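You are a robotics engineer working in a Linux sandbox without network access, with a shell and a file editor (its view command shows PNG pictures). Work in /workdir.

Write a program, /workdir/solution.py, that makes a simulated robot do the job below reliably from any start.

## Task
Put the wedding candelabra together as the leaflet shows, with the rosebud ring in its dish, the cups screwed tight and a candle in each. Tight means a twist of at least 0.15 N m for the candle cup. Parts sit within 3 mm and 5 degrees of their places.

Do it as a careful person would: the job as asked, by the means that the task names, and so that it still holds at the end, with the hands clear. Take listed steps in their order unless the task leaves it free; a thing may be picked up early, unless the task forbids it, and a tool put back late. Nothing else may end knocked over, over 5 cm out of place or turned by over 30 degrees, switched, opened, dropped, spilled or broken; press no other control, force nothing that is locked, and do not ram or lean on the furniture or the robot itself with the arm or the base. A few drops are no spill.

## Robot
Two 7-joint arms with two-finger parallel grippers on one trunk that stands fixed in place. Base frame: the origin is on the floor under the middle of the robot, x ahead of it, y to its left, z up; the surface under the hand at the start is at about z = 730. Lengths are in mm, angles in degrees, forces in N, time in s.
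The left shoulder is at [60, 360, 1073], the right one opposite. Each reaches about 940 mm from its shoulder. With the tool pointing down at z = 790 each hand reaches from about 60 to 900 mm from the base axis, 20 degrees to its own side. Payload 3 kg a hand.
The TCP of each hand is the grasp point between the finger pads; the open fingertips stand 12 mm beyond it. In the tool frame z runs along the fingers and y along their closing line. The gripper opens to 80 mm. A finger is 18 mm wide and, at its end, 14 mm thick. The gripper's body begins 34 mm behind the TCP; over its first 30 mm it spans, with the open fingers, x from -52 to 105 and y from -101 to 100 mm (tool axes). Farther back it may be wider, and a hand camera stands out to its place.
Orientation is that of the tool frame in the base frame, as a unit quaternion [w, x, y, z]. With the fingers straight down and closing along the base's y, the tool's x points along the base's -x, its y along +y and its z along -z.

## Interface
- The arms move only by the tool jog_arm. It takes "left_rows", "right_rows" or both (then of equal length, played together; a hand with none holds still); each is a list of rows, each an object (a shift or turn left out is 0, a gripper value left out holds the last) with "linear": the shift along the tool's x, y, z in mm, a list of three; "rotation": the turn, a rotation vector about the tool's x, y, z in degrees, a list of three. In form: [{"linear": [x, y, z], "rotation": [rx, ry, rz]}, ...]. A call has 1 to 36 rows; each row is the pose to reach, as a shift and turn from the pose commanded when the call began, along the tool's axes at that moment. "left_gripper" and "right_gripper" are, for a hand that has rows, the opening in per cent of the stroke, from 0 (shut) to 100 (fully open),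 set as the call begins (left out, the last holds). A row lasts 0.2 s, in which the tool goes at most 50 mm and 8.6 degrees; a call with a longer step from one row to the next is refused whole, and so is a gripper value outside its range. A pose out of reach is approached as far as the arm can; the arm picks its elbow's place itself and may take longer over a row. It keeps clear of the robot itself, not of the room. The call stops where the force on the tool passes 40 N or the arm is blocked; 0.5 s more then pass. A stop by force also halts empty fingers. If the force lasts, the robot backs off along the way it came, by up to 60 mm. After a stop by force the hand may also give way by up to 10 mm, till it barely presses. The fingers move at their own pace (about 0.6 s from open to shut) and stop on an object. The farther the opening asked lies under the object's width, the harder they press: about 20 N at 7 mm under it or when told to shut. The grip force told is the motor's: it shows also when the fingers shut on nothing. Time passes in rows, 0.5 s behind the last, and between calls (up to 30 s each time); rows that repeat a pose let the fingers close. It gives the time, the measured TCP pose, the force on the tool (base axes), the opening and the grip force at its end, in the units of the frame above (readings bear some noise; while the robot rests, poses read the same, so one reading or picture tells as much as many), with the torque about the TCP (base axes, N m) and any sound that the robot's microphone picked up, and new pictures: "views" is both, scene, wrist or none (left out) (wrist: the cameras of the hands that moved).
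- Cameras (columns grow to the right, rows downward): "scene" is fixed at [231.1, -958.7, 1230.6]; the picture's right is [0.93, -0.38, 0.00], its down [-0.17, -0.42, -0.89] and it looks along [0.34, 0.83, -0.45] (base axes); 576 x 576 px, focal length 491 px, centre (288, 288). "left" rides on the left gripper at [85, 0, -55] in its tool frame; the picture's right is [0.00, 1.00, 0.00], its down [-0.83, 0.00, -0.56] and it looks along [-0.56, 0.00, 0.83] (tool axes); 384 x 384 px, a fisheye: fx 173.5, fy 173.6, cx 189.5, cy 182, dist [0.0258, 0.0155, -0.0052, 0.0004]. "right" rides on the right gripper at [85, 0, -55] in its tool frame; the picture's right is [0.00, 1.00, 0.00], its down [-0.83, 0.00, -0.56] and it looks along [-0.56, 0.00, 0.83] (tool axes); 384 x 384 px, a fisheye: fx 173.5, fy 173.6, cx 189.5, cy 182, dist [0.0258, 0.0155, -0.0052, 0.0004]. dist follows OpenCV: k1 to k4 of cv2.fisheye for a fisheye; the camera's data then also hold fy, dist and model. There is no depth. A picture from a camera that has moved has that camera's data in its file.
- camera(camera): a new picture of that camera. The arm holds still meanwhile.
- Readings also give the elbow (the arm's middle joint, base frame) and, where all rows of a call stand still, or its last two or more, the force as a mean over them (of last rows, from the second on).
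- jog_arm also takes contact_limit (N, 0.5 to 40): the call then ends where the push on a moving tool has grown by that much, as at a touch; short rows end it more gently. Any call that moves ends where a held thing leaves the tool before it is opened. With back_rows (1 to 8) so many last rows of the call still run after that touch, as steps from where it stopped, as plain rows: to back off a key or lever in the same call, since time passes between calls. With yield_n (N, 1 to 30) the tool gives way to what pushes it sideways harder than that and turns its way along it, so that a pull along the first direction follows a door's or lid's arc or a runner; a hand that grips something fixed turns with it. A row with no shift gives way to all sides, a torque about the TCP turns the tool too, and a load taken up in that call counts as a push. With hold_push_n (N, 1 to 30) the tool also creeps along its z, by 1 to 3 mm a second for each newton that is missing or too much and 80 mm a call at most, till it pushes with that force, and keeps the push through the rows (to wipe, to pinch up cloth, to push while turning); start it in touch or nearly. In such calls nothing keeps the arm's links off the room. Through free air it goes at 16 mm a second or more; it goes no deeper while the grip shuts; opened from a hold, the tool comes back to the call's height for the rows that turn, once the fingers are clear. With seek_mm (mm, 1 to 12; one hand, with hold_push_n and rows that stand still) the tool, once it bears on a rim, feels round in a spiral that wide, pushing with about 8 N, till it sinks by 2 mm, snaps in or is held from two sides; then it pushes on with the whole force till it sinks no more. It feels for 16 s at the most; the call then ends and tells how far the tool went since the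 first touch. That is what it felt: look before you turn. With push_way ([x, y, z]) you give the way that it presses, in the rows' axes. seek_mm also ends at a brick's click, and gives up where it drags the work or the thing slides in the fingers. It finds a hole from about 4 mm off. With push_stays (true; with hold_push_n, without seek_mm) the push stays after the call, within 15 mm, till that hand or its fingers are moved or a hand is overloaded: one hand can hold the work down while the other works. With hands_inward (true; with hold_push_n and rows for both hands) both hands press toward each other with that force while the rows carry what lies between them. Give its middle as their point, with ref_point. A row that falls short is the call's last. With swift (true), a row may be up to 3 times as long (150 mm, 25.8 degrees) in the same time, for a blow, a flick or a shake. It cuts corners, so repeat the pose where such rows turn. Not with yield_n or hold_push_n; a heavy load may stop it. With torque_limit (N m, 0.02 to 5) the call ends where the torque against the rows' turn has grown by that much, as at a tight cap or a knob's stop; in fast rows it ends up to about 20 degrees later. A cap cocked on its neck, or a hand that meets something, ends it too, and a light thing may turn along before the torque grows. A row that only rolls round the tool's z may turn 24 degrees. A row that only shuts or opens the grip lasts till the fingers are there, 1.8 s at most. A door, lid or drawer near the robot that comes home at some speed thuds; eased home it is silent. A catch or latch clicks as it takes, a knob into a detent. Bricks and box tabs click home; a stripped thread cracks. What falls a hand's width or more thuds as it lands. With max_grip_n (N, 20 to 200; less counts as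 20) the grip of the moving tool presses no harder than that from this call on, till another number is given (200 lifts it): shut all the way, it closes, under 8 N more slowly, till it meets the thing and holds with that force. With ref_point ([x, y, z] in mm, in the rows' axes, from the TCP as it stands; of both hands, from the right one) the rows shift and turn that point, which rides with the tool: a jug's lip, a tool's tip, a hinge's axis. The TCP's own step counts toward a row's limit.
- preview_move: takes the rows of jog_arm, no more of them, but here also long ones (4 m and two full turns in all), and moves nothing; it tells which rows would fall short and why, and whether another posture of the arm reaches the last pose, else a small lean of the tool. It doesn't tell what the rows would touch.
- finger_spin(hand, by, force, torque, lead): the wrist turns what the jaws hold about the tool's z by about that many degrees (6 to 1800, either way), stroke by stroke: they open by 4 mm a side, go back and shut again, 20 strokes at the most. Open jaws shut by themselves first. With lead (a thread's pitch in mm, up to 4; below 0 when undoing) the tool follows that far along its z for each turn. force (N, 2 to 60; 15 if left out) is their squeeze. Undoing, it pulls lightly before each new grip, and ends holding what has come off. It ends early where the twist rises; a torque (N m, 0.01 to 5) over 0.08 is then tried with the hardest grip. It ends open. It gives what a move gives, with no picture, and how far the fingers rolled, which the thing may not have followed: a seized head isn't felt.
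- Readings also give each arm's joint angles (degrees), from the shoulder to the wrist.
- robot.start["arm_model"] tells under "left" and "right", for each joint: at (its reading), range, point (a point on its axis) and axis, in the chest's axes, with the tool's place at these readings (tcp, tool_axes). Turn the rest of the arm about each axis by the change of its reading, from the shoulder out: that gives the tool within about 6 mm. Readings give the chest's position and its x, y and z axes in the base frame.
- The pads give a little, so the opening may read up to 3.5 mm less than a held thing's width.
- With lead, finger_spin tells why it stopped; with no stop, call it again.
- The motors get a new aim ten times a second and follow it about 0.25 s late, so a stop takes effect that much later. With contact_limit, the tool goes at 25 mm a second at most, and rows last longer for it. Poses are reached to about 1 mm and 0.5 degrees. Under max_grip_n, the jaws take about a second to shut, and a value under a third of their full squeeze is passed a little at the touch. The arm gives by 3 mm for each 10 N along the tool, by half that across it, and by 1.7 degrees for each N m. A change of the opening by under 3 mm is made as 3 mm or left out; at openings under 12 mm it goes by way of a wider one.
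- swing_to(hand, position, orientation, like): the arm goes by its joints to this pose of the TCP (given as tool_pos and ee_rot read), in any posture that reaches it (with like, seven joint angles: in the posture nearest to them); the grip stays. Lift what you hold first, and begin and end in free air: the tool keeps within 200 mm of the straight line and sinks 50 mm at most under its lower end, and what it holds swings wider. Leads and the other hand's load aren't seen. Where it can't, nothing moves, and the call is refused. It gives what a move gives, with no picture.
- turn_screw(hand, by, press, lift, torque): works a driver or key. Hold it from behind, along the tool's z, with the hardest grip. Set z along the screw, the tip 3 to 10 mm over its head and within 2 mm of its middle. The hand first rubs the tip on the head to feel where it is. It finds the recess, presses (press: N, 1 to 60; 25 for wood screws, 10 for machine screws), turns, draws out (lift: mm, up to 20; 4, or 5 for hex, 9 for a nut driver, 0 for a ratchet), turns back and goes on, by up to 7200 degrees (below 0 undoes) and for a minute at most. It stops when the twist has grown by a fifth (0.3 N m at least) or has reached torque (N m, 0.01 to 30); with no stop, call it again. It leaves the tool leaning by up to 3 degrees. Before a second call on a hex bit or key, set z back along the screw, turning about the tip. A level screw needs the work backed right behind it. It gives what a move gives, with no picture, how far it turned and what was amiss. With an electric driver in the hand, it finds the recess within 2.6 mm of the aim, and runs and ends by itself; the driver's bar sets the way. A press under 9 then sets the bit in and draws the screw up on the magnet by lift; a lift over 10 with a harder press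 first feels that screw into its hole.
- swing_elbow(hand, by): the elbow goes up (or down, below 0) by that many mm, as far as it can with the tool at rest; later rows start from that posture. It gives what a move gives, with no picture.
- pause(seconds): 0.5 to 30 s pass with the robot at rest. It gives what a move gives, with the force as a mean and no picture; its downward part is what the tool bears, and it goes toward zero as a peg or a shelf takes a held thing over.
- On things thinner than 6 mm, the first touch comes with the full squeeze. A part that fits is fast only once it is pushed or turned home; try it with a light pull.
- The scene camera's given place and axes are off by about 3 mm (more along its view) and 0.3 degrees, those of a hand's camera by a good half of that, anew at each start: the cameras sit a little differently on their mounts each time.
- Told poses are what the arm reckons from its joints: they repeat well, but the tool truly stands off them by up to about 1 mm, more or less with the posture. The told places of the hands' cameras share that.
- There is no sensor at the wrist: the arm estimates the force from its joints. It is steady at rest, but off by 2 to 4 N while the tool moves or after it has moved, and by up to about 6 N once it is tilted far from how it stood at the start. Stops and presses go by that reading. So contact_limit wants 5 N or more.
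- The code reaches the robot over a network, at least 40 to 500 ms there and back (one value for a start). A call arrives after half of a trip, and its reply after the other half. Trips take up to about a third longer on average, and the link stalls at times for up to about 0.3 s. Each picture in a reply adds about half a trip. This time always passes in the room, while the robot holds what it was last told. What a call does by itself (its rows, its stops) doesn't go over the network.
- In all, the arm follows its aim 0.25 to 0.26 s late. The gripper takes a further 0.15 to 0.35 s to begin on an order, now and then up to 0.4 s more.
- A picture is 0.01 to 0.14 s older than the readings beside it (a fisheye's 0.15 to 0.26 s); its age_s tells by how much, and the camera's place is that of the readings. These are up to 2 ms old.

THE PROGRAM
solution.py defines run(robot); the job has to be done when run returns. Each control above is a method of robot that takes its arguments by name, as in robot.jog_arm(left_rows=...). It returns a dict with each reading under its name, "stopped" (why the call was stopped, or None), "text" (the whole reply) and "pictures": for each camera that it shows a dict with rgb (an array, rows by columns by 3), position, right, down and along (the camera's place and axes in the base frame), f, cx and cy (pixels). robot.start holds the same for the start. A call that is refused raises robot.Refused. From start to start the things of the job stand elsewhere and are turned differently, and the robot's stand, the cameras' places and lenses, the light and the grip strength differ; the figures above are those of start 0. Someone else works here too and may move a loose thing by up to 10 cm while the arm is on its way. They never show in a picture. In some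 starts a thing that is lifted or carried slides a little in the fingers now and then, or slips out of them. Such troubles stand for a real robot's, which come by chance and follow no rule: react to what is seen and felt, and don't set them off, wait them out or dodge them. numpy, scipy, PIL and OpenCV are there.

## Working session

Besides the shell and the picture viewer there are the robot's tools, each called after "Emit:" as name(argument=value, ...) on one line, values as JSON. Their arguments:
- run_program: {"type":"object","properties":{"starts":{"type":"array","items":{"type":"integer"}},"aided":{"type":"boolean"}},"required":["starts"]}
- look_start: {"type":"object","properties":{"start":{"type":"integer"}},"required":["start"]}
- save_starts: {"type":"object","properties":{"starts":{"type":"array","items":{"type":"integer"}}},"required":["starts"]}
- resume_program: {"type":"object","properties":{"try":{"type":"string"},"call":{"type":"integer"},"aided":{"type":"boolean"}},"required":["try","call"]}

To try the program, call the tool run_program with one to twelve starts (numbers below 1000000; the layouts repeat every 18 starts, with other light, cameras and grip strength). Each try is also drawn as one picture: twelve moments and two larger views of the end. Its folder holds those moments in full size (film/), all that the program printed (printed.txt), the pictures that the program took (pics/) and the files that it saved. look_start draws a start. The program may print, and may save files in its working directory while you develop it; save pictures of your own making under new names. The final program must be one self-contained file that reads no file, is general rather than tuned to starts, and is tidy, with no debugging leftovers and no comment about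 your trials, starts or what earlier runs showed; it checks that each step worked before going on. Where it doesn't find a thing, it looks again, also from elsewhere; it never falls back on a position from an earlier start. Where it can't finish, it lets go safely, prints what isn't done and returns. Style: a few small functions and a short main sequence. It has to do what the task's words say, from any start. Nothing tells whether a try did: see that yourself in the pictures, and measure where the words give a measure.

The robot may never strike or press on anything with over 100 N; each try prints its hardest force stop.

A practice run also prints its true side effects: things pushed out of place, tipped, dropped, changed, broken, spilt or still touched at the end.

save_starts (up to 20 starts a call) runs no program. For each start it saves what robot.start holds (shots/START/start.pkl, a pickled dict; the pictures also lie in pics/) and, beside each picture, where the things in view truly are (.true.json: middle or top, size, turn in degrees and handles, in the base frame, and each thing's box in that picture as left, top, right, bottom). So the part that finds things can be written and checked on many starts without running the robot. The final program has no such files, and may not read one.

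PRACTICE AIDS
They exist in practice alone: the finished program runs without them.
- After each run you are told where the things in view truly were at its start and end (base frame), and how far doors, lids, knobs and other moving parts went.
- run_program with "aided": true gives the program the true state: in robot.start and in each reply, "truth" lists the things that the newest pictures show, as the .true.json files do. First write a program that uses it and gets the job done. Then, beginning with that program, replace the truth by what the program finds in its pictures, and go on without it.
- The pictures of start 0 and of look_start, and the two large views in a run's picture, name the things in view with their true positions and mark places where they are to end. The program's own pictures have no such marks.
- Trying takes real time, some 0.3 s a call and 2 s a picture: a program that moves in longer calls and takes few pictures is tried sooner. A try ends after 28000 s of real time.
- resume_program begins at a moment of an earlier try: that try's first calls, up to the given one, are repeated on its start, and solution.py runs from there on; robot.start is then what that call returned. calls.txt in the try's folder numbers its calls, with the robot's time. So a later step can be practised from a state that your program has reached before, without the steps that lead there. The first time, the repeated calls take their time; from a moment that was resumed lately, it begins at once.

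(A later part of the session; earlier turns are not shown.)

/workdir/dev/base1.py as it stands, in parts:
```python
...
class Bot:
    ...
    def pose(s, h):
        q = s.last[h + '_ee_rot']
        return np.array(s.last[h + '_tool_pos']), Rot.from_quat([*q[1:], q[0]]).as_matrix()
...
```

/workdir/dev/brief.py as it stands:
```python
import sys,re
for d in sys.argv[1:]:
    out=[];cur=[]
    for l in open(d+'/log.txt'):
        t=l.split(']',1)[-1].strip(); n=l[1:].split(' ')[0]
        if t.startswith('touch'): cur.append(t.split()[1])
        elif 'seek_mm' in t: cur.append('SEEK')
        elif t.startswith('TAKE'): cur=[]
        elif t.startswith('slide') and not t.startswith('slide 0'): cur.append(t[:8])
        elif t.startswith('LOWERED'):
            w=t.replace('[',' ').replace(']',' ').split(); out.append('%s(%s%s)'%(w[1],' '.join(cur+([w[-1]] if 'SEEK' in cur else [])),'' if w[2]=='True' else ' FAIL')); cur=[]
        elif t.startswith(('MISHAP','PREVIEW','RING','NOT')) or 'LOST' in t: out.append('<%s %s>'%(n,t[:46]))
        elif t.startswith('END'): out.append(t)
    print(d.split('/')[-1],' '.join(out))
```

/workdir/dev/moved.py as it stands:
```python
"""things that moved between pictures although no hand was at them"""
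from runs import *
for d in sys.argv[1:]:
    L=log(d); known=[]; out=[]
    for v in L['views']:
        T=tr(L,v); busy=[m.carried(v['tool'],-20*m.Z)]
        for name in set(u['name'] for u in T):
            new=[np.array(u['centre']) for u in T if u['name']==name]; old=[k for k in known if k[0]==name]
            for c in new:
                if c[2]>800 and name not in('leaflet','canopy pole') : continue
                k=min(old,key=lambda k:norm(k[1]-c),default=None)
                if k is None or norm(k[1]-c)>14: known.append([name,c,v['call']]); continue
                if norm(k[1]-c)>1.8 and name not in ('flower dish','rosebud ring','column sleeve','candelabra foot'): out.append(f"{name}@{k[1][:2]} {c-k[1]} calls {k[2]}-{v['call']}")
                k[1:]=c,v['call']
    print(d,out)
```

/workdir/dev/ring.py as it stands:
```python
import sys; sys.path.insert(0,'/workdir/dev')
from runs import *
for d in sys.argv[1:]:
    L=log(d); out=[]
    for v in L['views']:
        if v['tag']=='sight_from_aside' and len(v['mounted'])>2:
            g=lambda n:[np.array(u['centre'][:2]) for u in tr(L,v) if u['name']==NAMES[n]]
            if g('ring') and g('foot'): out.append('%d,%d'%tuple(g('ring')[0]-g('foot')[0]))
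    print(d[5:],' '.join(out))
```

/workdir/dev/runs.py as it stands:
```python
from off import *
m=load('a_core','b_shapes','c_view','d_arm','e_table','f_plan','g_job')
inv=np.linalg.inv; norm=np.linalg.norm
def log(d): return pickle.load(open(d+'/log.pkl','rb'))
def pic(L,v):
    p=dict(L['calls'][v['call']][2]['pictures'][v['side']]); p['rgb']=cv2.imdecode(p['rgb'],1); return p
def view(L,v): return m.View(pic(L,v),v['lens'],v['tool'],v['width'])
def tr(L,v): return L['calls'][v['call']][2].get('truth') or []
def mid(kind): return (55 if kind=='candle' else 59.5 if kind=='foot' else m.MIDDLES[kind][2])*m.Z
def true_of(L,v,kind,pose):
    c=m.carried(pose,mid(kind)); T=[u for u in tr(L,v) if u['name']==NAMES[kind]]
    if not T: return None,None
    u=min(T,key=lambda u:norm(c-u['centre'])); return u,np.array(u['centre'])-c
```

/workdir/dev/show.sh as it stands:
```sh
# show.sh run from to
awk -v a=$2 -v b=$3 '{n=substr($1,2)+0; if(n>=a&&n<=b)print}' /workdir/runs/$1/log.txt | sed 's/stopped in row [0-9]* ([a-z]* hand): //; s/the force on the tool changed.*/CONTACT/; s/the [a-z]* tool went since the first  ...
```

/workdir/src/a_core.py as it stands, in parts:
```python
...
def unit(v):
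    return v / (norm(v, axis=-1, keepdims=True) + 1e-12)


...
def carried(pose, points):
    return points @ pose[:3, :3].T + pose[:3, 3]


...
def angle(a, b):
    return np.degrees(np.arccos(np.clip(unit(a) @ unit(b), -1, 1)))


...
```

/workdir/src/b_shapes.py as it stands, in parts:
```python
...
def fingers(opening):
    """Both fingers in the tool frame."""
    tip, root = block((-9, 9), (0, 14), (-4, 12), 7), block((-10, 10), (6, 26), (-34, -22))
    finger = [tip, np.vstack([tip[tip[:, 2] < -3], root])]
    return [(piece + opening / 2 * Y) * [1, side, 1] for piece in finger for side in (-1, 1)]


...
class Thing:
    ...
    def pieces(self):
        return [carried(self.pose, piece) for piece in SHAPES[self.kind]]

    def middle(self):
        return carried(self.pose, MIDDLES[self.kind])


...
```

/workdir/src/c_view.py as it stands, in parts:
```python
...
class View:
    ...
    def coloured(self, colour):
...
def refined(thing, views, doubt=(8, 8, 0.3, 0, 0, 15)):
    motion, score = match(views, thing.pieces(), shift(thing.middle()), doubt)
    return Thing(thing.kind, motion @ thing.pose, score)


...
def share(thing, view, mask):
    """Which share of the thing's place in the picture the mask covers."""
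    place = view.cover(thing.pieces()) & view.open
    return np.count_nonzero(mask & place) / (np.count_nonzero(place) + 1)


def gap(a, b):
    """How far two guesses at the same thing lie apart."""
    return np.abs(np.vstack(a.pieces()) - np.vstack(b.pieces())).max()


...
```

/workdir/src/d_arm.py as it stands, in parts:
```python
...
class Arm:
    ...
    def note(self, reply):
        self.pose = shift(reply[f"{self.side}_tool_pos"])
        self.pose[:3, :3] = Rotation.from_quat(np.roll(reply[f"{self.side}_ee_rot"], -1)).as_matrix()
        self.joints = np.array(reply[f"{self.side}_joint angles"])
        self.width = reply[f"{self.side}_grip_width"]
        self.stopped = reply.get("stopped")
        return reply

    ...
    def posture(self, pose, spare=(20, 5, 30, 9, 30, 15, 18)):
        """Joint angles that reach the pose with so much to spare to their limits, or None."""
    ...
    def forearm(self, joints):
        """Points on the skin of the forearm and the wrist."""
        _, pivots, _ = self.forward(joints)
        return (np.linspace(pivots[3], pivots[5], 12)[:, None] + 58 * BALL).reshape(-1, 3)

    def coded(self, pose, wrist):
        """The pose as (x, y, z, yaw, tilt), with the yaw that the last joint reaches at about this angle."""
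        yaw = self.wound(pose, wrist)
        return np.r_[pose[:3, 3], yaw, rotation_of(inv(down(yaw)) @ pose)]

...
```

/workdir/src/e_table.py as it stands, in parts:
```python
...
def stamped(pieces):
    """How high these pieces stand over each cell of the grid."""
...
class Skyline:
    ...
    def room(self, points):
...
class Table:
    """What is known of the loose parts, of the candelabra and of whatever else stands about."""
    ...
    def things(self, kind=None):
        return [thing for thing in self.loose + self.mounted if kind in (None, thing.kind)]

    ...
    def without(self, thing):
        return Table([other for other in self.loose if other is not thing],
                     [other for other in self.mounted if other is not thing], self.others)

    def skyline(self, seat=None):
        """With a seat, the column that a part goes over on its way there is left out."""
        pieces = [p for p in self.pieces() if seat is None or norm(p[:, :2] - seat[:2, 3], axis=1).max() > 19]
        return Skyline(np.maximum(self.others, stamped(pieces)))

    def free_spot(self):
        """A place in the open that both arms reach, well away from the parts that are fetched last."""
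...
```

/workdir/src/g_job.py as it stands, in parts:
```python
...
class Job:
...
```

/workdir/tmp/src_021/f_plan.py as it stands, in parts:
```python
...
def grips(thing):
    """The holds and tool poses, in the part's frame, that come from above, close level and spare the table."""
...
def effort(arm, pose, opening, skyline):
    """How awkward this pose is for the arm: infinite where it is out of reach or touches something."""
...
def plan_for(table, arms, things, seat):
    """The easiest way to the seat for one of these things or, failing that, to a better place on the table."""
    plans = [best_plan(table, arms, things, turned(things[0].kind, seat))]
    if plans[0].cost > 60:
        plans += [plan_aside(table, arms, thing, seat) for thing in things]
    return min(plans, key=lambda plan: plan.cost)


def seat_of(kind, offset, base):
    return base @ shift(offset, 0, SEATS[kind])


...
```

```bash
cd /workdir; python3 dev/brief.py runs/024_*; python3 dev/moved.py runs/024_* | cut -c1-300; python3 dev/ring.py runs/024_*; bash dev/show.sh 024_start5 415 460 200
```

```text
024_start11 dish(52.9 SEEK -0.8) ring(23.7 SEEK 7.2) <129 RING [-0.2 -0.8] [0. 0.]> sleeve(0.0) bar(-0.2) pan(8.5 0.6) pan(5.5 5.2 SEEK -3.8) pan(6.0 -2.3) cup(1.9 -0.3) <337 MISHAP the right hand didn't get there: stoppe> cup(2.7 0.5) cup(0.8 -1.3) candle(-0.5) candle(-0.4) candle(0.1) END cpu 34
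024_start15 dish(0.3) ring(-0.0) <119 RING [-1.   0.2] [0. 0.]> sleeve(50.7 SEEK -0.2) bar(-0.5) pan(8.0 7.2 SEEK -0.1) <226 MISHAP the right hand got no proper hold of th> <227 PREVIEW right hand would fall short: row 4 (ro> pan(5.1 -2.0) pan(4.6 -3.0) cup(1.2 -1.2) cup(2.0 -0.2) cup(2.8 0.3) candle(3.4 SEEK 3.4) candle(-1.0) candle(5.7 SEEK 5.5) END cpu 36
024_start16 dish(0.3) ring(-0.4) <123 RING [2.8 1.8] [2. 2.]> <136 RING [-1.8  1. ] [-2.  0.]> <150 RING [-1.2 -1. ] [ 0. -1.]> sleeve(3.1 SEEK 2.9) bar(-0.1) pan(8.4 0.3) pan(5.9 -1.9) pan(6.5 -1.2) cup(1.7 1.2 SEEK -0.9) cup(3.0 0.9) cup(3.1 0.4) candle(-0.5) candle(-0.5) <490 MISHAP the candle isn't where it was> <548 MISHAP the candle isn't where it was> candle(-0.5) END cpu 34
024_start17 dish(-0.5) ring(0.9) <118 RING [ 2. -1.] [2. 0.]> <133 RING [0.8 0. ] [0. 1.]> sleeve(0.1) bar(0.5) pan(7.7 6.8 SEEK -0.7) pan(6.4 -1.5) pan(5.6 -2.3) cup(1.4 -0.5) cup(2.7 2.7 SEEK 0.1) cup(5.0 5.0 SEEK 2.8) candle(-0.6) candle(16.5 SEEK -1.2) <487 MISHAP the candle isn't where it was> candle(-0.6) END cpu 33
024_start5 dish(0.7) ring(0.1) <124 RING [ 0.  -0.5] [-1.  0.]> sleeve(-0.1) bar(-0.1) pan(8.2 0.7) pan(5.4 -1.9) pan(5.7 -1.9) cup(1.7 -0.8) cup(2.4 0.1) cup(1.6 -0.5) candle(-0.7) <448 MISHAP the right hand didn't get there: stoppe> <449 MISHAP the right hand has no clear way> <450 MISHAP the right hand has no clear way> <451 MISHAP the right hand has no clear way> <452 MISHAP the right hand has no clear way> <453 MISHAP the right hand has no clear way> <454 MISHAP the right hand has no clear way> <455 MISHAP the right hand has no clear way> END cpu 42
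024_start7 dish(73.6 SEEK -0.5) ring(4.2) <119 RING [ 1.2 -0.8] [0. 1.]> <125 MISHAP the sleeve isn't where it was> <135 MISHAP the sleeve didn't come up: stopped in r> <201 MISHAP the sleeve didn't come up: stopped in r> sleeve(50.9 SEEK -0.6) bar(17.5 SEEK -0.1) pan(7.9 0.3) pan(4.6 -2.8) pan(6.0 -1.7) <417 MISHAP the cup didn't come up: stopped in row > cup(2.0 0.4) cup(3.5 1.4) <583 MISHAP the cup isn't where it was> cup(4.6 2.1) candle(-0.8) candle(-0.6) candle(-0.4) END cpu 62
024_start9 dish(74.4 SEEK 0.8) ring(-0.2) <107 RING [ 0.2 -0.2] [-1. -1.]> sleeve(-0.2) bar(0.8) pan(8.5 0.4) pan(5.8 -1.9) pan(6.1 -1.5) cup(3.3 1.2) cup(3.4 3.3 SEEK 1.1) <361 MISHAP no hand can bring the cup to its place> <361 MISHAP no hand can bring the cup to its place> <361 MISHAP no hand can bring the cup to its place> <361 MISHAP no hand can bring the cup to its place> <361 MISHAP no hand can bring the cup to its place> <361 MISHAP no hand can bring the cup to its place> <361 MISHAP no hand can bring the cup to its place> END cpu 61
runs/024_start11 []
runs/024_start15 []
runs/024_start16 []
runs/024_start17 []
runs/024_start5 []
runs/024_start7 []
runs/024_start9 []
024_start11 0,0 0,0 0,0 0,-1 0,-1 -1,-1 -1,-1 -1,-1 0,-1 0,-1 -1,0 -1,0 -1,0
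024_start15 0,0 0,0 0,0 0,0 0,0 0,0 0,0 0,1 1,1 0,1 0,1 0,1 0,1
024_start16 2,2 2,2 -2,0 0,-1 0,-1 -1,-1 -1,-1 -1,-1 -1,-1 0,-1 0,-1 0,-2 -1,-2 -1,-2 -1,-2
024_start17 2,0 2,0 0,1 0,1 0,0 0,0 0,0 0,0 1,0 2,0 2,-1 2,-1 2,-1 2,-1
024_start5 -1,0 -1,0 -1,0 -1,0 -1,0 -1,0 -1,0 -1,0 -2,0 -1,-1 -1,0
024_start7 0,1 0,1 1,0 -1,0 -1,0 -1,0 -1,0 0,-1 0,-1 0,-1 0,0 0,0 0,0
024_start9 -1,-1 -1,-1 -1,-1 0,-1 0,-1 0,-1 0,-1 -1,-1 -2,-1
[419 866] base [ 0.5 -0.3 0. ] yaw -2.3 ERR foot [ 0.8 -1.3 0.5] tilt 0 yaw -92.0 ERR cup [ 0.7 -1.4 0. ] tilt 0 yaw -74.0
[425 874] right ['c'] [441.6, 164.4, 944.9] F [0.7, 0.2, 1.7] w 19.5 ['CONTACT
[425 874] touch -0.7
[425 874] LOWERED candle True [-0.2 0.9 -0.7]
[427 878] SEATED candle True
[432 882] base [-0. 0.6 0. ] yaw -2.5 ERR foot [ 0.7 -0.7 0.5] tilt 0 yaw -92.0 ERR candle [ 0.7 0.3 -0. ] tilt 0 yaw -47.0
[432 882] TAKE candle right [ 823.5 -154.8 790.7] cost 10 pick [41.9 0. ] place [363.8 167.8 945. 132.5 0. ]
[440 890] seen [-0.7 -0. -0.4] ERR candle [ 0.8 -0.9 -0.7] tilt 0 yaw -93.0
[441 893] right ['c'] [822.0, -154.7, 823.7] F [1.6, -1.9, 1.3] w 38.5 []
[443 896] took 19.0 [ 12. 61. 6. 51. -5. 69. -25.]
[448 906] right [] [381.6, 236.0, 977.4] F [0.7, 0.3, -0.4] w 19.2 ['the force on the tool passed its limit at 61 N (the readings are from after the']
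[448 906] MISHAP the right hand didn't get there: the force on the tool passed its limit at 61 N (the readings are from after the stop)
[449 907] MISHAP the right hand has no clear way
[450 908] MISHAP the right hand has no clear way
[451 910] MISHAP the right hand has no clear way
[452 912] MISHAP the right hand has no clear way
[453 913] MISHAP the right hand has no clear way
[454 915] MISHAP the right hand has no clear way
[455 916] MISHAP the right hand has no clear way
[458 923] END cpu 42
```

View /workdir/runs/024_start5/film.png

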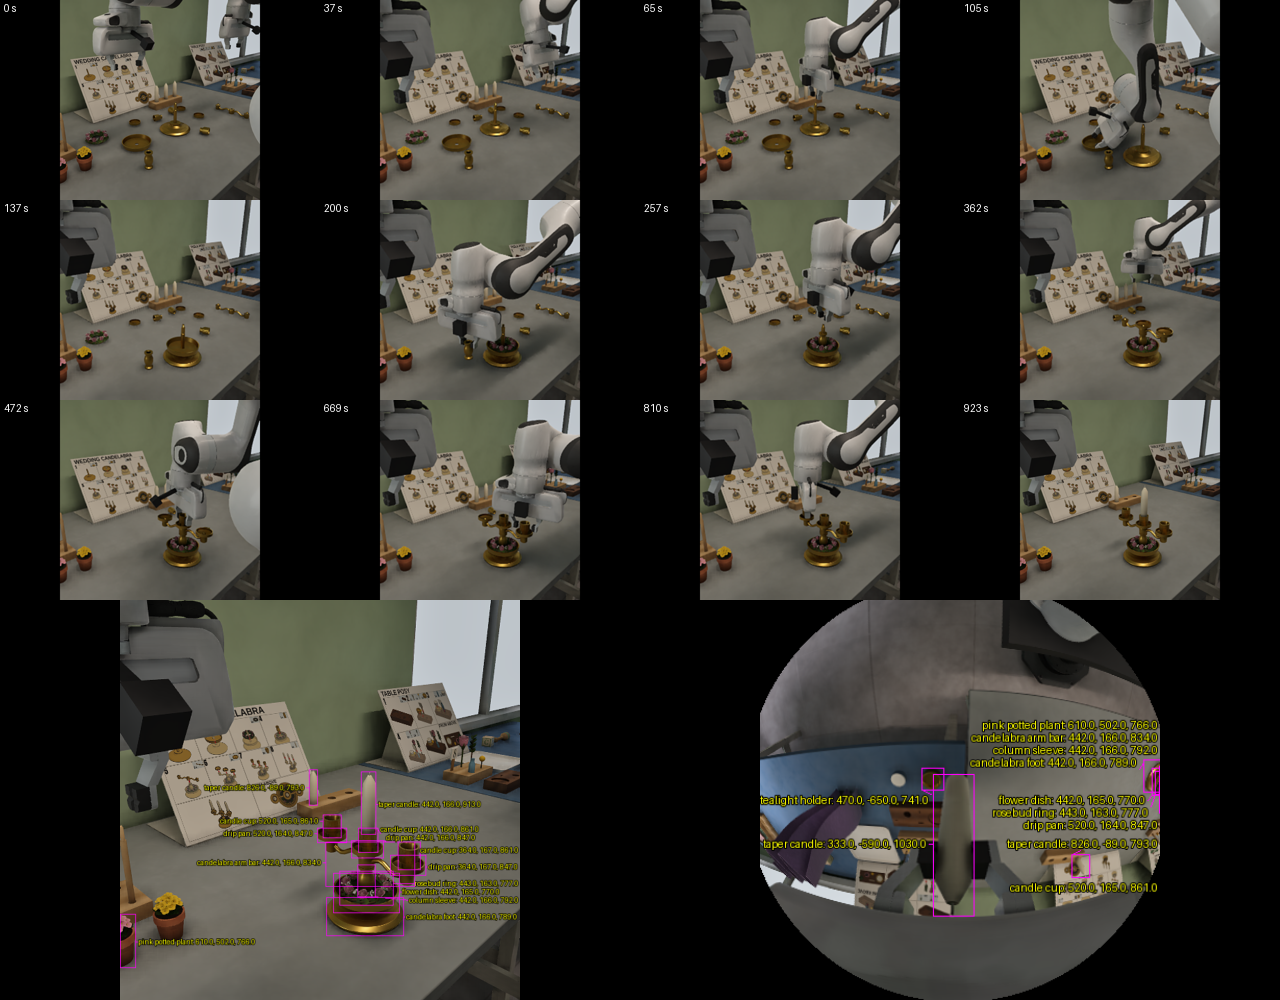

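```bash
cd /workdir; python3 - <<'E'
import sys; sys.path.insert(0,'/workdir/dev')
from runs import *
L=log('runs/024_start5')
for i in range(442,449):
    n,k,r=L['calls'][i]
    if n=='jog_arm':
        print(i,len(k['right_rows']),np.array(k['right_rows'][-1]['linear']),np.array(k['right_rows'][-1]['rotation']),r['right_tool_pos'],r['right_ee_rot'],r['right_joint angles'],r['right_elbow'],'L',r['left_tool_pos'],r['left_joint angles'],r['left_elbow'],r['left_wrist_force'],r.get('sound'))
    else: print(i,n,r['text'][:200])
print(L['calls'][447][2]['text'][:300])
A=L['start']['arm_model']['right']; print(A['range'], np.array(A['point']).round(), np.array(A['axis']))
print(L['start']['chest position'])
E
ls runs/024_start5 runs/024_start5/film; tail -14 runs/024_start5/calls.txt | cut -c1-200
```

```text
442 9 [  0.33   0.36 -55.  ] [-0.  0. -0.] [822.6, -154.6, 878.5] [-0.004, -0.357, 0.934, 0.002] [12.1, 61.2, 5.8, 50.9, -5.2, 68.6, -25.1] [368.0, -285.7, 1152.8] L [329.2, 589.2, 1059.8] [-10.5, -38.7, -27.8, 152.6, -19.0, 64.1, -24.2] [-85.0, 371.9, 1365.1] [-0.7, -2.4, 0.4] None
443 preview_move every row is in reach
444 5 [   0.6     0.66 -100.  ] [-0.  0.  0.] [821.6, -154.2, 979.0] [-0.004, -0.357, 0.934, 0.002] [12.4, 57.1, 6.0, 43.6, -4.9, 80.0, -25.3] [361.1, -285.1, 1176.0] L [329.2, 589.1, 1059.8] [-10.5, -38.7, -27.8, 152.6, -19.0, 64.1, -24.2] [-85.0, 371.9, 1365.1] [-0.7, -2.7, 0.5] None
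445 8 [165.36 147.5    2.47] [-0.  0.  0.] [600.0, -156.6, 977.5] [-0.005, -0.358, 0.934, 0.002] [11.5, 11.4, 9.4, 118.4, -2.1, 50.8, -19.8] [197.1, -318.1, 1366.8] L [329.2, 589.1, 1059.8] [-10.5, -38.7, -27.8, 152.6, -19.0, 64.1, -24.2] [-85.0, 371.9, 1365.1] [-0.8, -2.4, 2.0] None
446 15 [-96.09 429.5    1.38] [  0.96   0.25 -90.47] [384.2, 228.0, 981.9] [-0.004, 0.915, -0.404, 0.006] [35.0, 29.4, 31.1, 95.6, -18.1, 59.4, -60.3] [213.2, -200.8, 1313.8] L [329.1, 589.2, 1059.9] [-10.5, -38.7, -27.8, 152.6, -19.0, 64.1, -24.2] [-85.0, 371.9, 1365.1] [-1.5, -2.8, 0.5] None
447 3 [ 0.52  0.92 36.9 ] [-0.7  -0.1  -0.07] [381.6, 236.0, 977.4] [-0.021, 0.915, -0.403, 0.002] [34.9, 29.8, 31.5, 96.4, -18.1, 56.4, -60.0] [214.1, -199.9, 1311.9] L [329.4, 589.6, 1059.6] [-10.5, -38.7, -27.8, 152.6, -19.0, 64.1, -24.2] [-85.0, 371.9, 1365.1] [-1.5, -2.7, 0.6] None
448 3 [-0.  0.  0.] [0. 0. 0.] [382.6, 235.2, 979.0] [-0.021, 0.915, -0.403, 0.002] [34.8, 29.7, 31.5, 96.3, -18.1, 56.6, -60.2] [214.1, -199.9, 1311.9] L [329.2, 589.2, 1059.8] [-10.5, -38.7, -27.8, 152.6, -19.0, 64.1, -24.2] [-85.0, 371.9, 1365.1] [-1.3, -3.3, 0.7] None
time_s: 905.5
left_tool_pos: [329.4, 589.6, 1059.6]
left_ee_rot: [-0.001, -0.001, 1.0, 0.0]
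left_wrist_force: [-1.5, -2.7, 0.6]
left_moment: [0.34, -0.12, 0.09]
left_grip_width: 43.9
left_grip_force: 0.2
left_joint angles: [-10.5, -38.7, -27.8, 152.6, -19.0, 64.1, -24.2]
left_elbow: [-85.0, 371.9, 1
[[-164.0, 164.0], [-99.0, 99.0], [-164.0, 164.0], [6.0, 174.0], [-164.0, 164.0], [-33.0, 179.0], [-209.0, 119.0]] [[  60. -360.    0.]
 [  60. -360.    0.]
 [  -6. -367.  309.]
 [  72. -349.  326.]
 [ 432. -272.  189.]
 [ 432. -272.  189.]
 [ 519. -254.   82.]] [[ 0.    0.    1.  ]
 [-0.1   0.99  0.  ]
 [-0.21 -0.02  0.98]
 [-0.22  0.98 -0.03]
 [ 0.83  0.17 -0.54]
 [-0.2   0.98  0.  ]
 [-0.    0.   -1.  ]]
[-0.0, -0.1, 1073.2]
runs/024_start5:
calls.txt
film
film.png
log.pkl
log.txt
pics
printed.txt
solution.py

runs/024_start5/film:
00_0s.png
01_37s.png
02_65s.png
03_105s.png
04_137s.png
05_200s.png
06_257s.png
07_362s.png
08_472s.png
09_669s.png
10_810s.png
11_923s.png
445 898.7 s jog_arm
446 901.0 s jog_arm
447 904.6 s jog_arm
448 905.5 s jog_arm
449 906.7 s jog_arm
450 908.3 s jog_arm
451 910.0 s jog_arm
452 911.6 s jog_arm
453 913.2 s jog_arm
454 914.8 s jog_arm
455 916.5 s jog_arm
456 917.0 s preview_move
457 918.2 s jog_arm
458 923.4 s jog_arm
```

```bash
cd /workdir; cat >> dev/runs.py <<'E'
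class FakeRobot:
    def __init__(s,L): s.start=L['start']
def job_at(L,call):
    """the job's state as of the last picture up to this call, with the arms as they stood at the call"""
    v=[v for v in L['views'] if v['call']<=call][-1]; J=m.Job(FakeRobot(L))
    J.table=m.Table([m.Thing(k,p) for k,p in v['loose']],[m.Thing(k,p) for k,p in v['mounted']],L['others'])
    r=[c[2] for c in L['calls'][:call+1] if 'left_tool_pos' in c[2]][-1]
    for a in J.arms: a.note(r)
    return J,v
def top(J,name='a'):
    h=np.maximum(J.table.others,m.stamped(J.table.pieces())); im=cv2.applyColorMap(np.uint8(np.clip((h-730)*(h>0),0,255)),cv2.COLORMAP_TURBO); im[h==0]=255
    cv2.imwrite('/workdir/tmp/%s.png'%name,cv2.resize(im[::-1,::-1],None,fx=2,fy=2,interpolation=cv2.INTER_NEAREST))
E
cat > tmp/s6.py <<'E'
import sys; sys.path.insert(0,'/workdir/dev')
from runs import *
L=log('runs/024_start9'); J,v=job_at(L,361); top(J)
cup=[t for t in J.table.loose if t.kind=='cup'][0]; print(cup.pose)
sk=J.table.without(cup).skyline(); arm=J.arms[1]
for hold,g in m.grips(cup):
    p=cup.pose@g; j=arm.posture(p)
    print(hold.height,arm.coded(p,0)[3:],[sk.room(m.carried(p,x)) for x in (np.vstack(m.fingers(hold.loose)),m.HAND)],j is not None and j.round(),j is not None and sk.room(arm.forearm(j)),m.effort(arm,p,hold.loose,sk))
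print(m.plan_for(J.table,J.arms,[cup],m.seat_of('cup',78,J.base)).cost, J.table.without(cup).free_spot()[:2,3])
E
python3 tmp/s6.py
```

```text
[[  -0.     -0.78   -0.63  836.47]
 [   0.     -0.63    0.78 -191.12]
 [  -1.      0.      0.    744.44]
 [   0.      0.      0.      1.  ]]
25 [128.73   0.   -45.    -0.  ] [6, 0] False False inf
25 [128.73  -0.    -0.    -0.  ] [2, 0] [  14.   73.    0.   49.   -0.   58. -115.] 20 inf
25 [128.73   0.    15.    -0.  ] [0, 0] [  20.   68.   -7.   60.  -10.   47. -104.] 20 inf
25 [128.73   0.    30.    -0.  ] [0, 0] [ 28.  68. -16.  65. -22.  41. -90.] 20 inf
25 [128.73  -0.    45.    -0.  ] [0, 0] [ 37.  71. -26.  66. -31.  41. -76.] 20 inf
25 [-51.27  -0.    45.    -0.  ] [6, 0] False False inf
25 [-51.27  -0.     0.     0.  ] [2, 0] [15. 73. -2. 49.  2. 58. 64.] 20 inf
25 [-51.27  -0.   -15.    -0.  ] [0, 0] [ 23.  69. -11.  60.  -6.  46.  74.] 20 inf
25 [-51.27  -0.   -28.    -0.  ] [0, 0] [ 31.  69. -21.  65. -12.  41.  85.] 20 inf
18 [-141.27    0.     45.     -0.  ] [0, 0] False False inf
18 [ 38.73  -0.   -45.     0.  ] [0, 0] [-14.  71.  36.  85.  10.  -5. -60.] 20 inf
18 [-141.27    0.     30.     -0.  ] [0, 0] False False inf
18 [ 38.73  -0.   -30.     0.  ] [0, 0] [  1.  63.  15.  80.  12.  12. -44.] 20 inf
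18 [-141.27    0.     15.     -0.  ] [6, 0] False False inf
18 [ 38.73  -0.   -15.    -0.  ] [6, 0] [ 10.  64.   4.  70.   5.  33. -32.] 20 inf
18 [-141.27   -0.      0.     -0.  ] [6, 0] False False inf
18 [38.73 -0.   -0.   -0.  ] [6, 2] [ 13.  75.   0.  46.  -0.  59. -25.] 20 inf
18 [-141.27   -0.    -15.     -0.  ] [12, 0] False False inf
18 [38.73  0.   15.   -0.  ] [12, 0] False False inf
18 [-141.27    0.    -30.      0.  ] [6, 0] False False inf
18 [38.73  0.   30.   -0.  ] [6, 0] False False inf
18 [-141.27   -0.    -45.     -0.  ] [6, 0] False False inf
18 [38.73  0.   45.   -0.  ] [6, 0] False False inf
inf [410. -90.]
```

View /workdir/tmp/a.png

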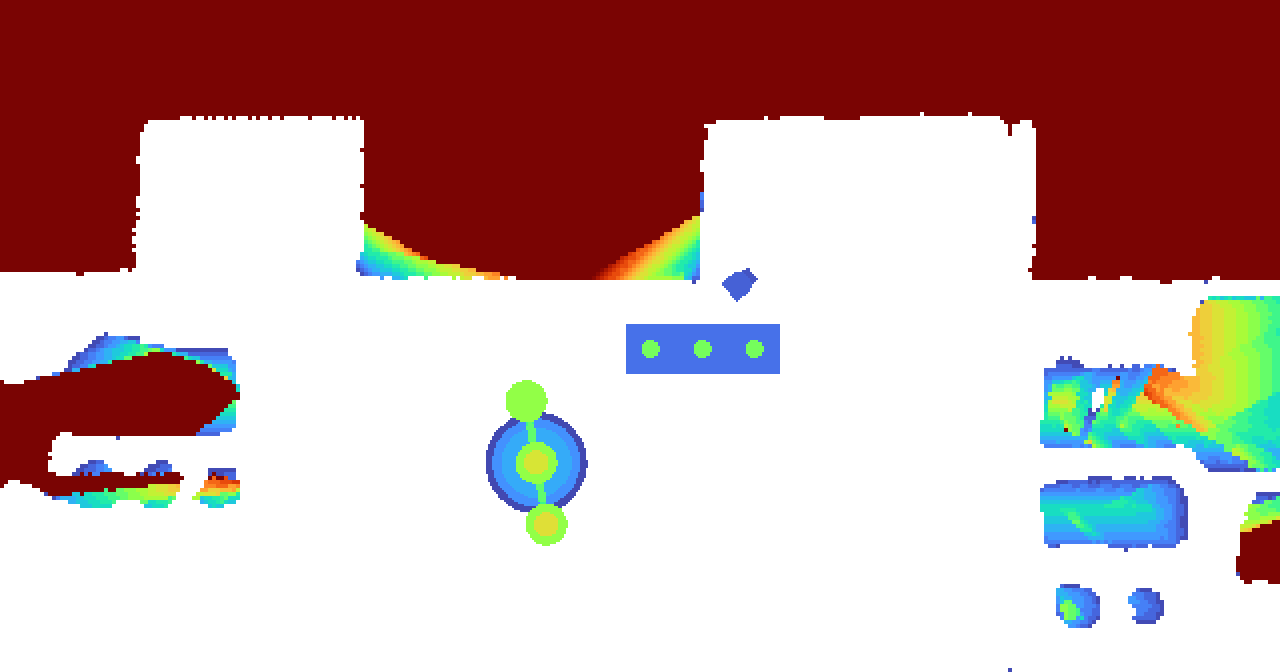

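```bash
cd /workdir; cat > tmp/s7.py <<'E'
import sys; sys.path.insert(0,'/workdir/dev')
from runs import *
for d,c in (('runs/024_start16',490),('runs/024_start16',548),('runs/024_start17',487)):
    L=log(d); J,v=job_at(L,c); W=view(L,v); print(d,v['call'],v['tag'],[(t.kind,t.middle().round()) for t in J.table.loose],[(u['name'],u['centre']) for u in tr(L,v) if 'rack' in u['name'] or 'taper' in u['name']])
    rack=J.table.things('rack')[0]; f=m.refined(rack,[W]); print('  rack',f.score,m.gap(f,rack),m.share(rack,W,W.bare),m.angle(W.eye-rack.middle(),m.Z),[m.share(t,W,W.coloured('wax')) for t in J.table.loose if t.kind=='candle'])
    cv2.imwrite('tmp/m%d.png'%c,np.hstack([W.lens['rgb'][...,::-1],np.uint8(W.coloured('wax')[...,None]*np.array([255,255,255]))]))
cv2.imwrite('tmp/a.png',np.vstack([cv2.imread('tmp/m%d.png'%c)[:320] for c in (490,548,487)]))
L=log('runs/024_start5'); J,v=job_at(L,445); arm=J.arms[1]
a=np.array([600,-156.6]);b=np.array([383.7,227.5]); c=np.array([442,166.]); t=m.unit(b-a); print('pass distance',abs(np.cross(np.r_[t,0],np.r_[c-a,0])[2]))
E
python3 tmp/s7.py
```

```text
runs/024_start16 489 approach [('rack', array([ 855., -258.,  747.])), ('candle', array([ 850., -193.,  791.]))] [('taper candle', [847.0, -192.0, 793.0]), ('taper candle', [378.0, 177.0, 913.0]), ('taper candle', [453.0, 197.0, 913.0]), ('candle rack', [853.0, -257.0, 747.0])]
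  rack 0.6389633601429848 1.2898855509118903 0.0018088822355289422 34.17658666403691 [np.float64(0.1105573176257363)]
runs/024_start16 547 approach [('rack', array([ 855., -258.,  747.])), ('candle', array([ 850., -193.,  791.]))] [('taper candle', [847.0, -192.0, 793.0]), ('taper candle', [378.0, 177.0, 913.0]), ('taper candle', [453.0, 197.0, 913.0]), ('candle rack', [853.0, -257.0, 747.0])]
  rack 0.6577181208053692 1.2575473646830915 0.000869187309865276 34.21705767607575 [np.float64(0.09627959413754228)]
runs/024_start17 486 approach [('rack', array([ 713., -106.,  747.])), ('candle', array([710., -41., 791.]))] [('taper candle', [710.0, -41.0, 793.0]), ('taper candle', [652.0, 74.0, 913.0]), ('taper candle', [624.0, 146.0, 913.0]), ('candle rack', [713.0, -106.0, 747.0])]
  rack 0.5025553662691652 1.7139372462133906 0.015265325902592683 19.09816511407542 [np.float64(0.0868470736312146)]
pass distance 20.622177395553024
```

View /workdir/tmp/a.png

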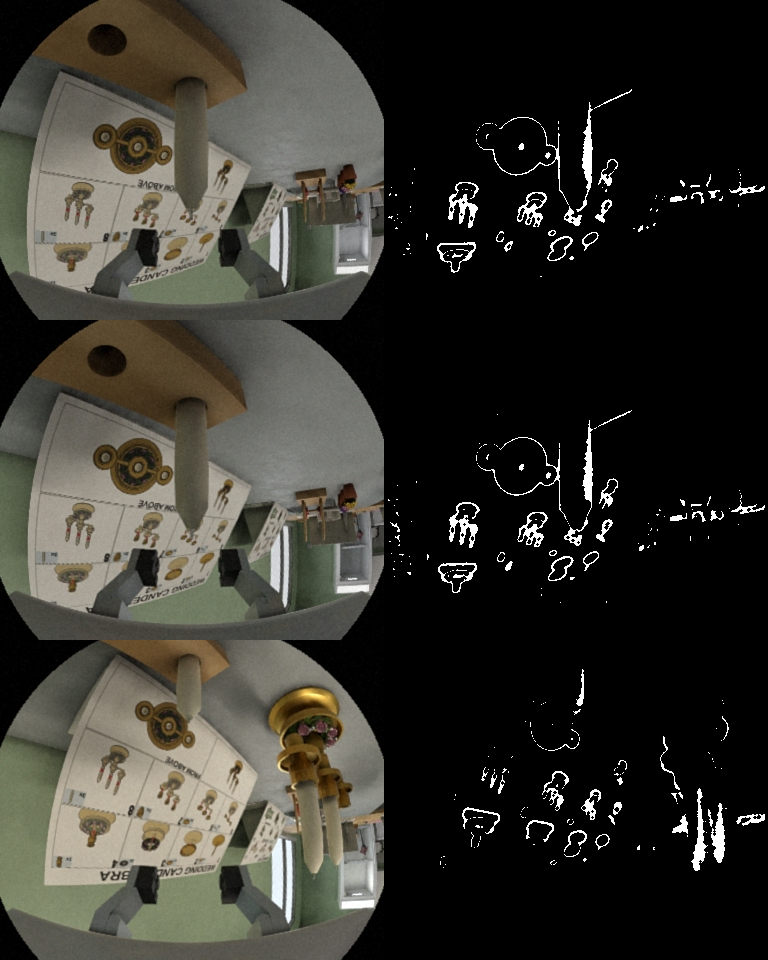

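```bash
cd /workdir; ls; ls src dev; wc -l src/*; cat build.sh; cat src/a_core.py src/b_shapes.py
```

```text
__pycache__
build.sh
dev
layouts.py
pics
runs
shots
solution.py
src
start0
tmp
dev:
allfake.sh
base0.py
base1.py
brief.py
cuplib.py
e1.py
e10.py
e11.py
e12.py
e13.py
e14.py
e2.py
e3.py
e4.py
e5.py
e6.py
e7.py
e8.py
e9.py
fake.py
kin.py
log.py
moved.py
off.py
ring.py
runs.py
s1.py
see.py
show.sh
sub.py
vis.py

src:
a_core.py
b_shapes.py
c_view.py
d_arm.py
e_table.py
f_plan.py
g_job.py
   91 src/a_core.py
   90 src/b_shapes.py
  249 src/c_view.py
  156 src/d_arm.py
  147 src/e_table.py
  156 src/f_plan.py
  368 src/g_job.py
 1257 total
#!/bin/bash
cd /workdir; cat src/[a-g]_*.py > solution.py
[ "$1" = dev ] && cat dev/log.py >> solution.py
python3 -m py_compile solution.py && wc -l solution.py
"""Puts the wedding candelabra together, as its leaflet shows.

The hand cameras find the parts by their outlines and map what stands around them. Each part is
taken with a grip that suits both the place where it lies and its seat, is set on by touch, and is
looked at before the next one. Lengths are in mm, angles in degrees, poses are 4 x 4 matrices.
"""
import copy
import itertools
from dataclasses import dataclass, replace
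from functools import cached_property, partial

import cv2
import numpy as np
from numpy.linalg import inv, norm
from scipy import ndimage
from scipy.spatial.transform import Rotation

TABLE = 730.0
X, Y, Z = np.eye(3)


class Mishap(Exception):
    """A step didn't work; it may be tried again."""


# ---------------------------------------------------------------- geometry

def unit(v):
    return v / (norm(v, axis=-1, keepdims=True) + 1e-12)


def shift(*offset):
    pose = np.eye(4)
    pose[:3, 3] = np.hstack(offset)
    return pose


def turn(rotation_vector):
    pose = np.eye(4)
    pose[:3, :3] = Rotation.from_rotvec(rotation_vector, degrees=True).as_matrix()
    return pose


def rotation_of(pose):
    return Rotation.from_matrix(pose[:3, :3]).as_rotvec(degrees=True)


def down(yaw=0.0, pitch=0.0):
    """The fingers point down; a pitch above 0 lifts the camera's side of the hand."""
    return turn(yaw * Z) @ turn((180 + pitch) * Y)


def raised(pose, by):
    return shift(by * Z) @ pose


def carried(pose, points):
    return points @ pose[:3, :3].T + pose[:3, 3]


def bearing(v):
    return np.degrees(np.arctan2(v[1], v[0]))


def angle(a, b):
    return np.degrees(np.arccos(np.clip(unit(a) @ unit(b), -1, 1)))


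def wrapped(degrees, period=360):
    return (degrees + period / 2) % period - period / 2


def apart(a, b):
    """The level distance between two poses."""
    return norm(a[:2, 3] - b[:2, 3])


def circle(radius, height, count):
    angles = np.linspace(0, 2 * np.pi, count, endpoint=False)
    return np.c_[radius * np.cos(angles), radius * np.sin(angles), np.full(count, height)]


def level_shifts(reach, step):
    ticks = np.arange(-reach, reach + step / 2, step)
    return np.array(list(itertools.product(ticks, ticks, [0])))


def between(start, end, step=40.0):
    """Poses a row apart from start to end, which are given as (x, y, z, yaw, the tilt as a rotation vector)."""
    count = int(max(norm((end - start)[:3]) / step, norm((end - start)[3:]) / 7.5)) + 1
    return [shift(c[:3]) @ down(c[3]) @ turn(c[4:]) for c in np.linspace(start, end, count + 1)[1:]]

# ---------------------------------------------------------------- the parts, as unions of convex pieces

def lathe(*runs, x=0.0):
    """A turned shape about the z axis; each run of (radius, height) pairs is one convex piece."""
    return [np.vstack([circle(radius, height, 32) for radius, height in run]) + x * X for run in runs]


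def block(xs, ys, zs, gap=10.0):
    """Points on the faces of a box."""
    ticks = [np.linspace(low, high, int((high - low) / gap) + 2) for low, high in (xs, ys, zs)]
    points = np.array(list(itertools.product(*ticks)))
    return points[((points == points.min(0)) | (points == points.max(0))).any(1)]


def bar_shape():
    pieces = lathe([(12.5, 0), (12.5, 22)])
    for side in (-1, 1):
        pieces += lathe([(10, 0), (10, 20)], [(12.5, 20), (12.5, 22)], [(3, 22), (3, 30)], x=side * ARM)
        bends = [3.6 * BALL + [side * x, 0, z] for x, z in ((12, 12), (24, 17), (46, 7), (56, 5), (68, 9))]
        pieces += [np.vstack(pair) for pair in zip(bends, bends[1:])]
    return pieces


ARM = 78.0
BALL = unit(block((-1, 1), (-1, 1), (-1, 1), 1.5))
SHAPES = {
    "foot": lathe([(60, 0), (62.5, 3), (62.5, 5.5), (55, 11), (30, 20)], [(22, 20), (22, 32)], [(6.3, 32), (6.3, 87)],
                  [(5.5, 87), (5.5, 110)], [(3, 110), (3, 119)]),
    "dish": lathe([(47.5, 0), (53.8, 14), (53.5, 16)]),
    "ring": lathe([(36, 0), (42.8, 6), (42.5, 13), (37.5, 23)]),
    "sleeve": lathe([(12.7, 0), (12.7, 7)], [(9, 7), (12.2, 17), (13.4, 27), (12.2, 37), (9, 47)],
                    [(12.7, 47), (12.7, 54)]),
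    "bar": bar_shape(),
    "pan": lathe([(12, 0), (24.6, 4.5), (25, 10.5), (23, 12)]),
    "cup": lathe([(8.7, 0), (8.7, 8)], [(9, 8), (13.2, 14), (14, 20), (14.1, 36)]),
    "candle": lathe([(10.3, 0), (10.3, 92), (4, 106)]),
    "rack": [block((-95, 95), (-30, 30), (0, 34), 30)],
}
UPRIGHT = np.eye(4)
RESTS = {kind: [UPRIGHT] for kind in SHAPES} | {
    "sleeve": [UPRIGHT, shift(0, 0, 14) @ turn(90 * Y)],
    "cup": [UPRIGHT, shift(0, 0, 14.3) @ turn(90 * Y), shift(0, 0, 8.2) @ turn(70 * Y), shift(0, 0, 36) @ turn(180 * Y)],
    "candle": [shift(0, 0, 10.5) @ turn(90 * Y), UPRIGHT],
}
SEATS = {"dish": 32, "ring": 35, "sleeve": 35, "bar": 89, "pan": 111, "cup": 116.5, "candle": 128}
STUD = 119     # how high the three studs end
SLACK = {"dish": 25, "sleeve": 25, "bar": 18, "candle": 17}     # a part that stays higher over its seat is on a rim
STEPS = [(kind, 0) for kind in ("dish", "ring", "sleeve", "bar")] + [
    (kind, offset) for kind in ("pan", "cup", "candle") for offset in (0, -ARM, ARM)]
COUNTS = {kind: 3 if kind in ("pan", "cup", "candle") else 1 for kind in SHAPES}
COLOURS = {"brass": ("foot", "dish", "sleeve", "bar", "pan", "cup"), "flowers": ("ring",), "wood": ("rack",),
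           "wax": ("candle",)}


def fingers(opening):
    """Both fingers in the tool frame."""
    tip, root = block((-9, 9), (0, 14), (-4, 12), 7), block((-10, 10), (6, 26), (-34, -22))
    finger = [tip, np.vstack([tip[tip[:, 2] < -3], root])]
    return [(piece + opening / 2 * Y) * [1, side, 1] for piece in finger for side in (-1, 1)]


def pads(opening):
    return [(block((-8.5, 8.5), (0.7, 8.7), (-4.5, 12), 20) + opening / 2 * Y) * [1, side, 1] for side in (-1, 1)]


CAMERA, WRIST = np.array([85.0, 0, -55]), np.array([0.0, 0, -207])
HAND = np.vstack([block((-20, 20), (-100, 100), (-100, -34)), block((-52, -30), (-16, 16), (-75, -44)),
                  block((75, 107), (-15, 15), (-80, -50)), block((25, 85), (-12, 12), (-100, -80)),
                  block((-25, 25), (30, 90), (-150, -110)),
                  *lathe([(46 if z > -150 else 55, z) for z in range(-260, -100, 15)])])


@dataclass(eq=False)
class Thing:
    kind: str
    pose: np.ndarray
    score: float = 0.0

    def pieces(self):
        return [carried(self.pose, piece) for piece in SHAPES[self.kind]]

    def middle(self):
        return carried(self.pose, MIDDLES[self.kind])


MIDDLES = {kind: np.vstack(pieces)[:, 2].max() * (0.15 if kind == "foot" else 0.5) * Z
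           for kind, pieces in SHAPES.items()}
SPANS = {kind: np.ptp(np.vstack(pieces), axis=0) for kind, pieces in SHAPES.items()}
```

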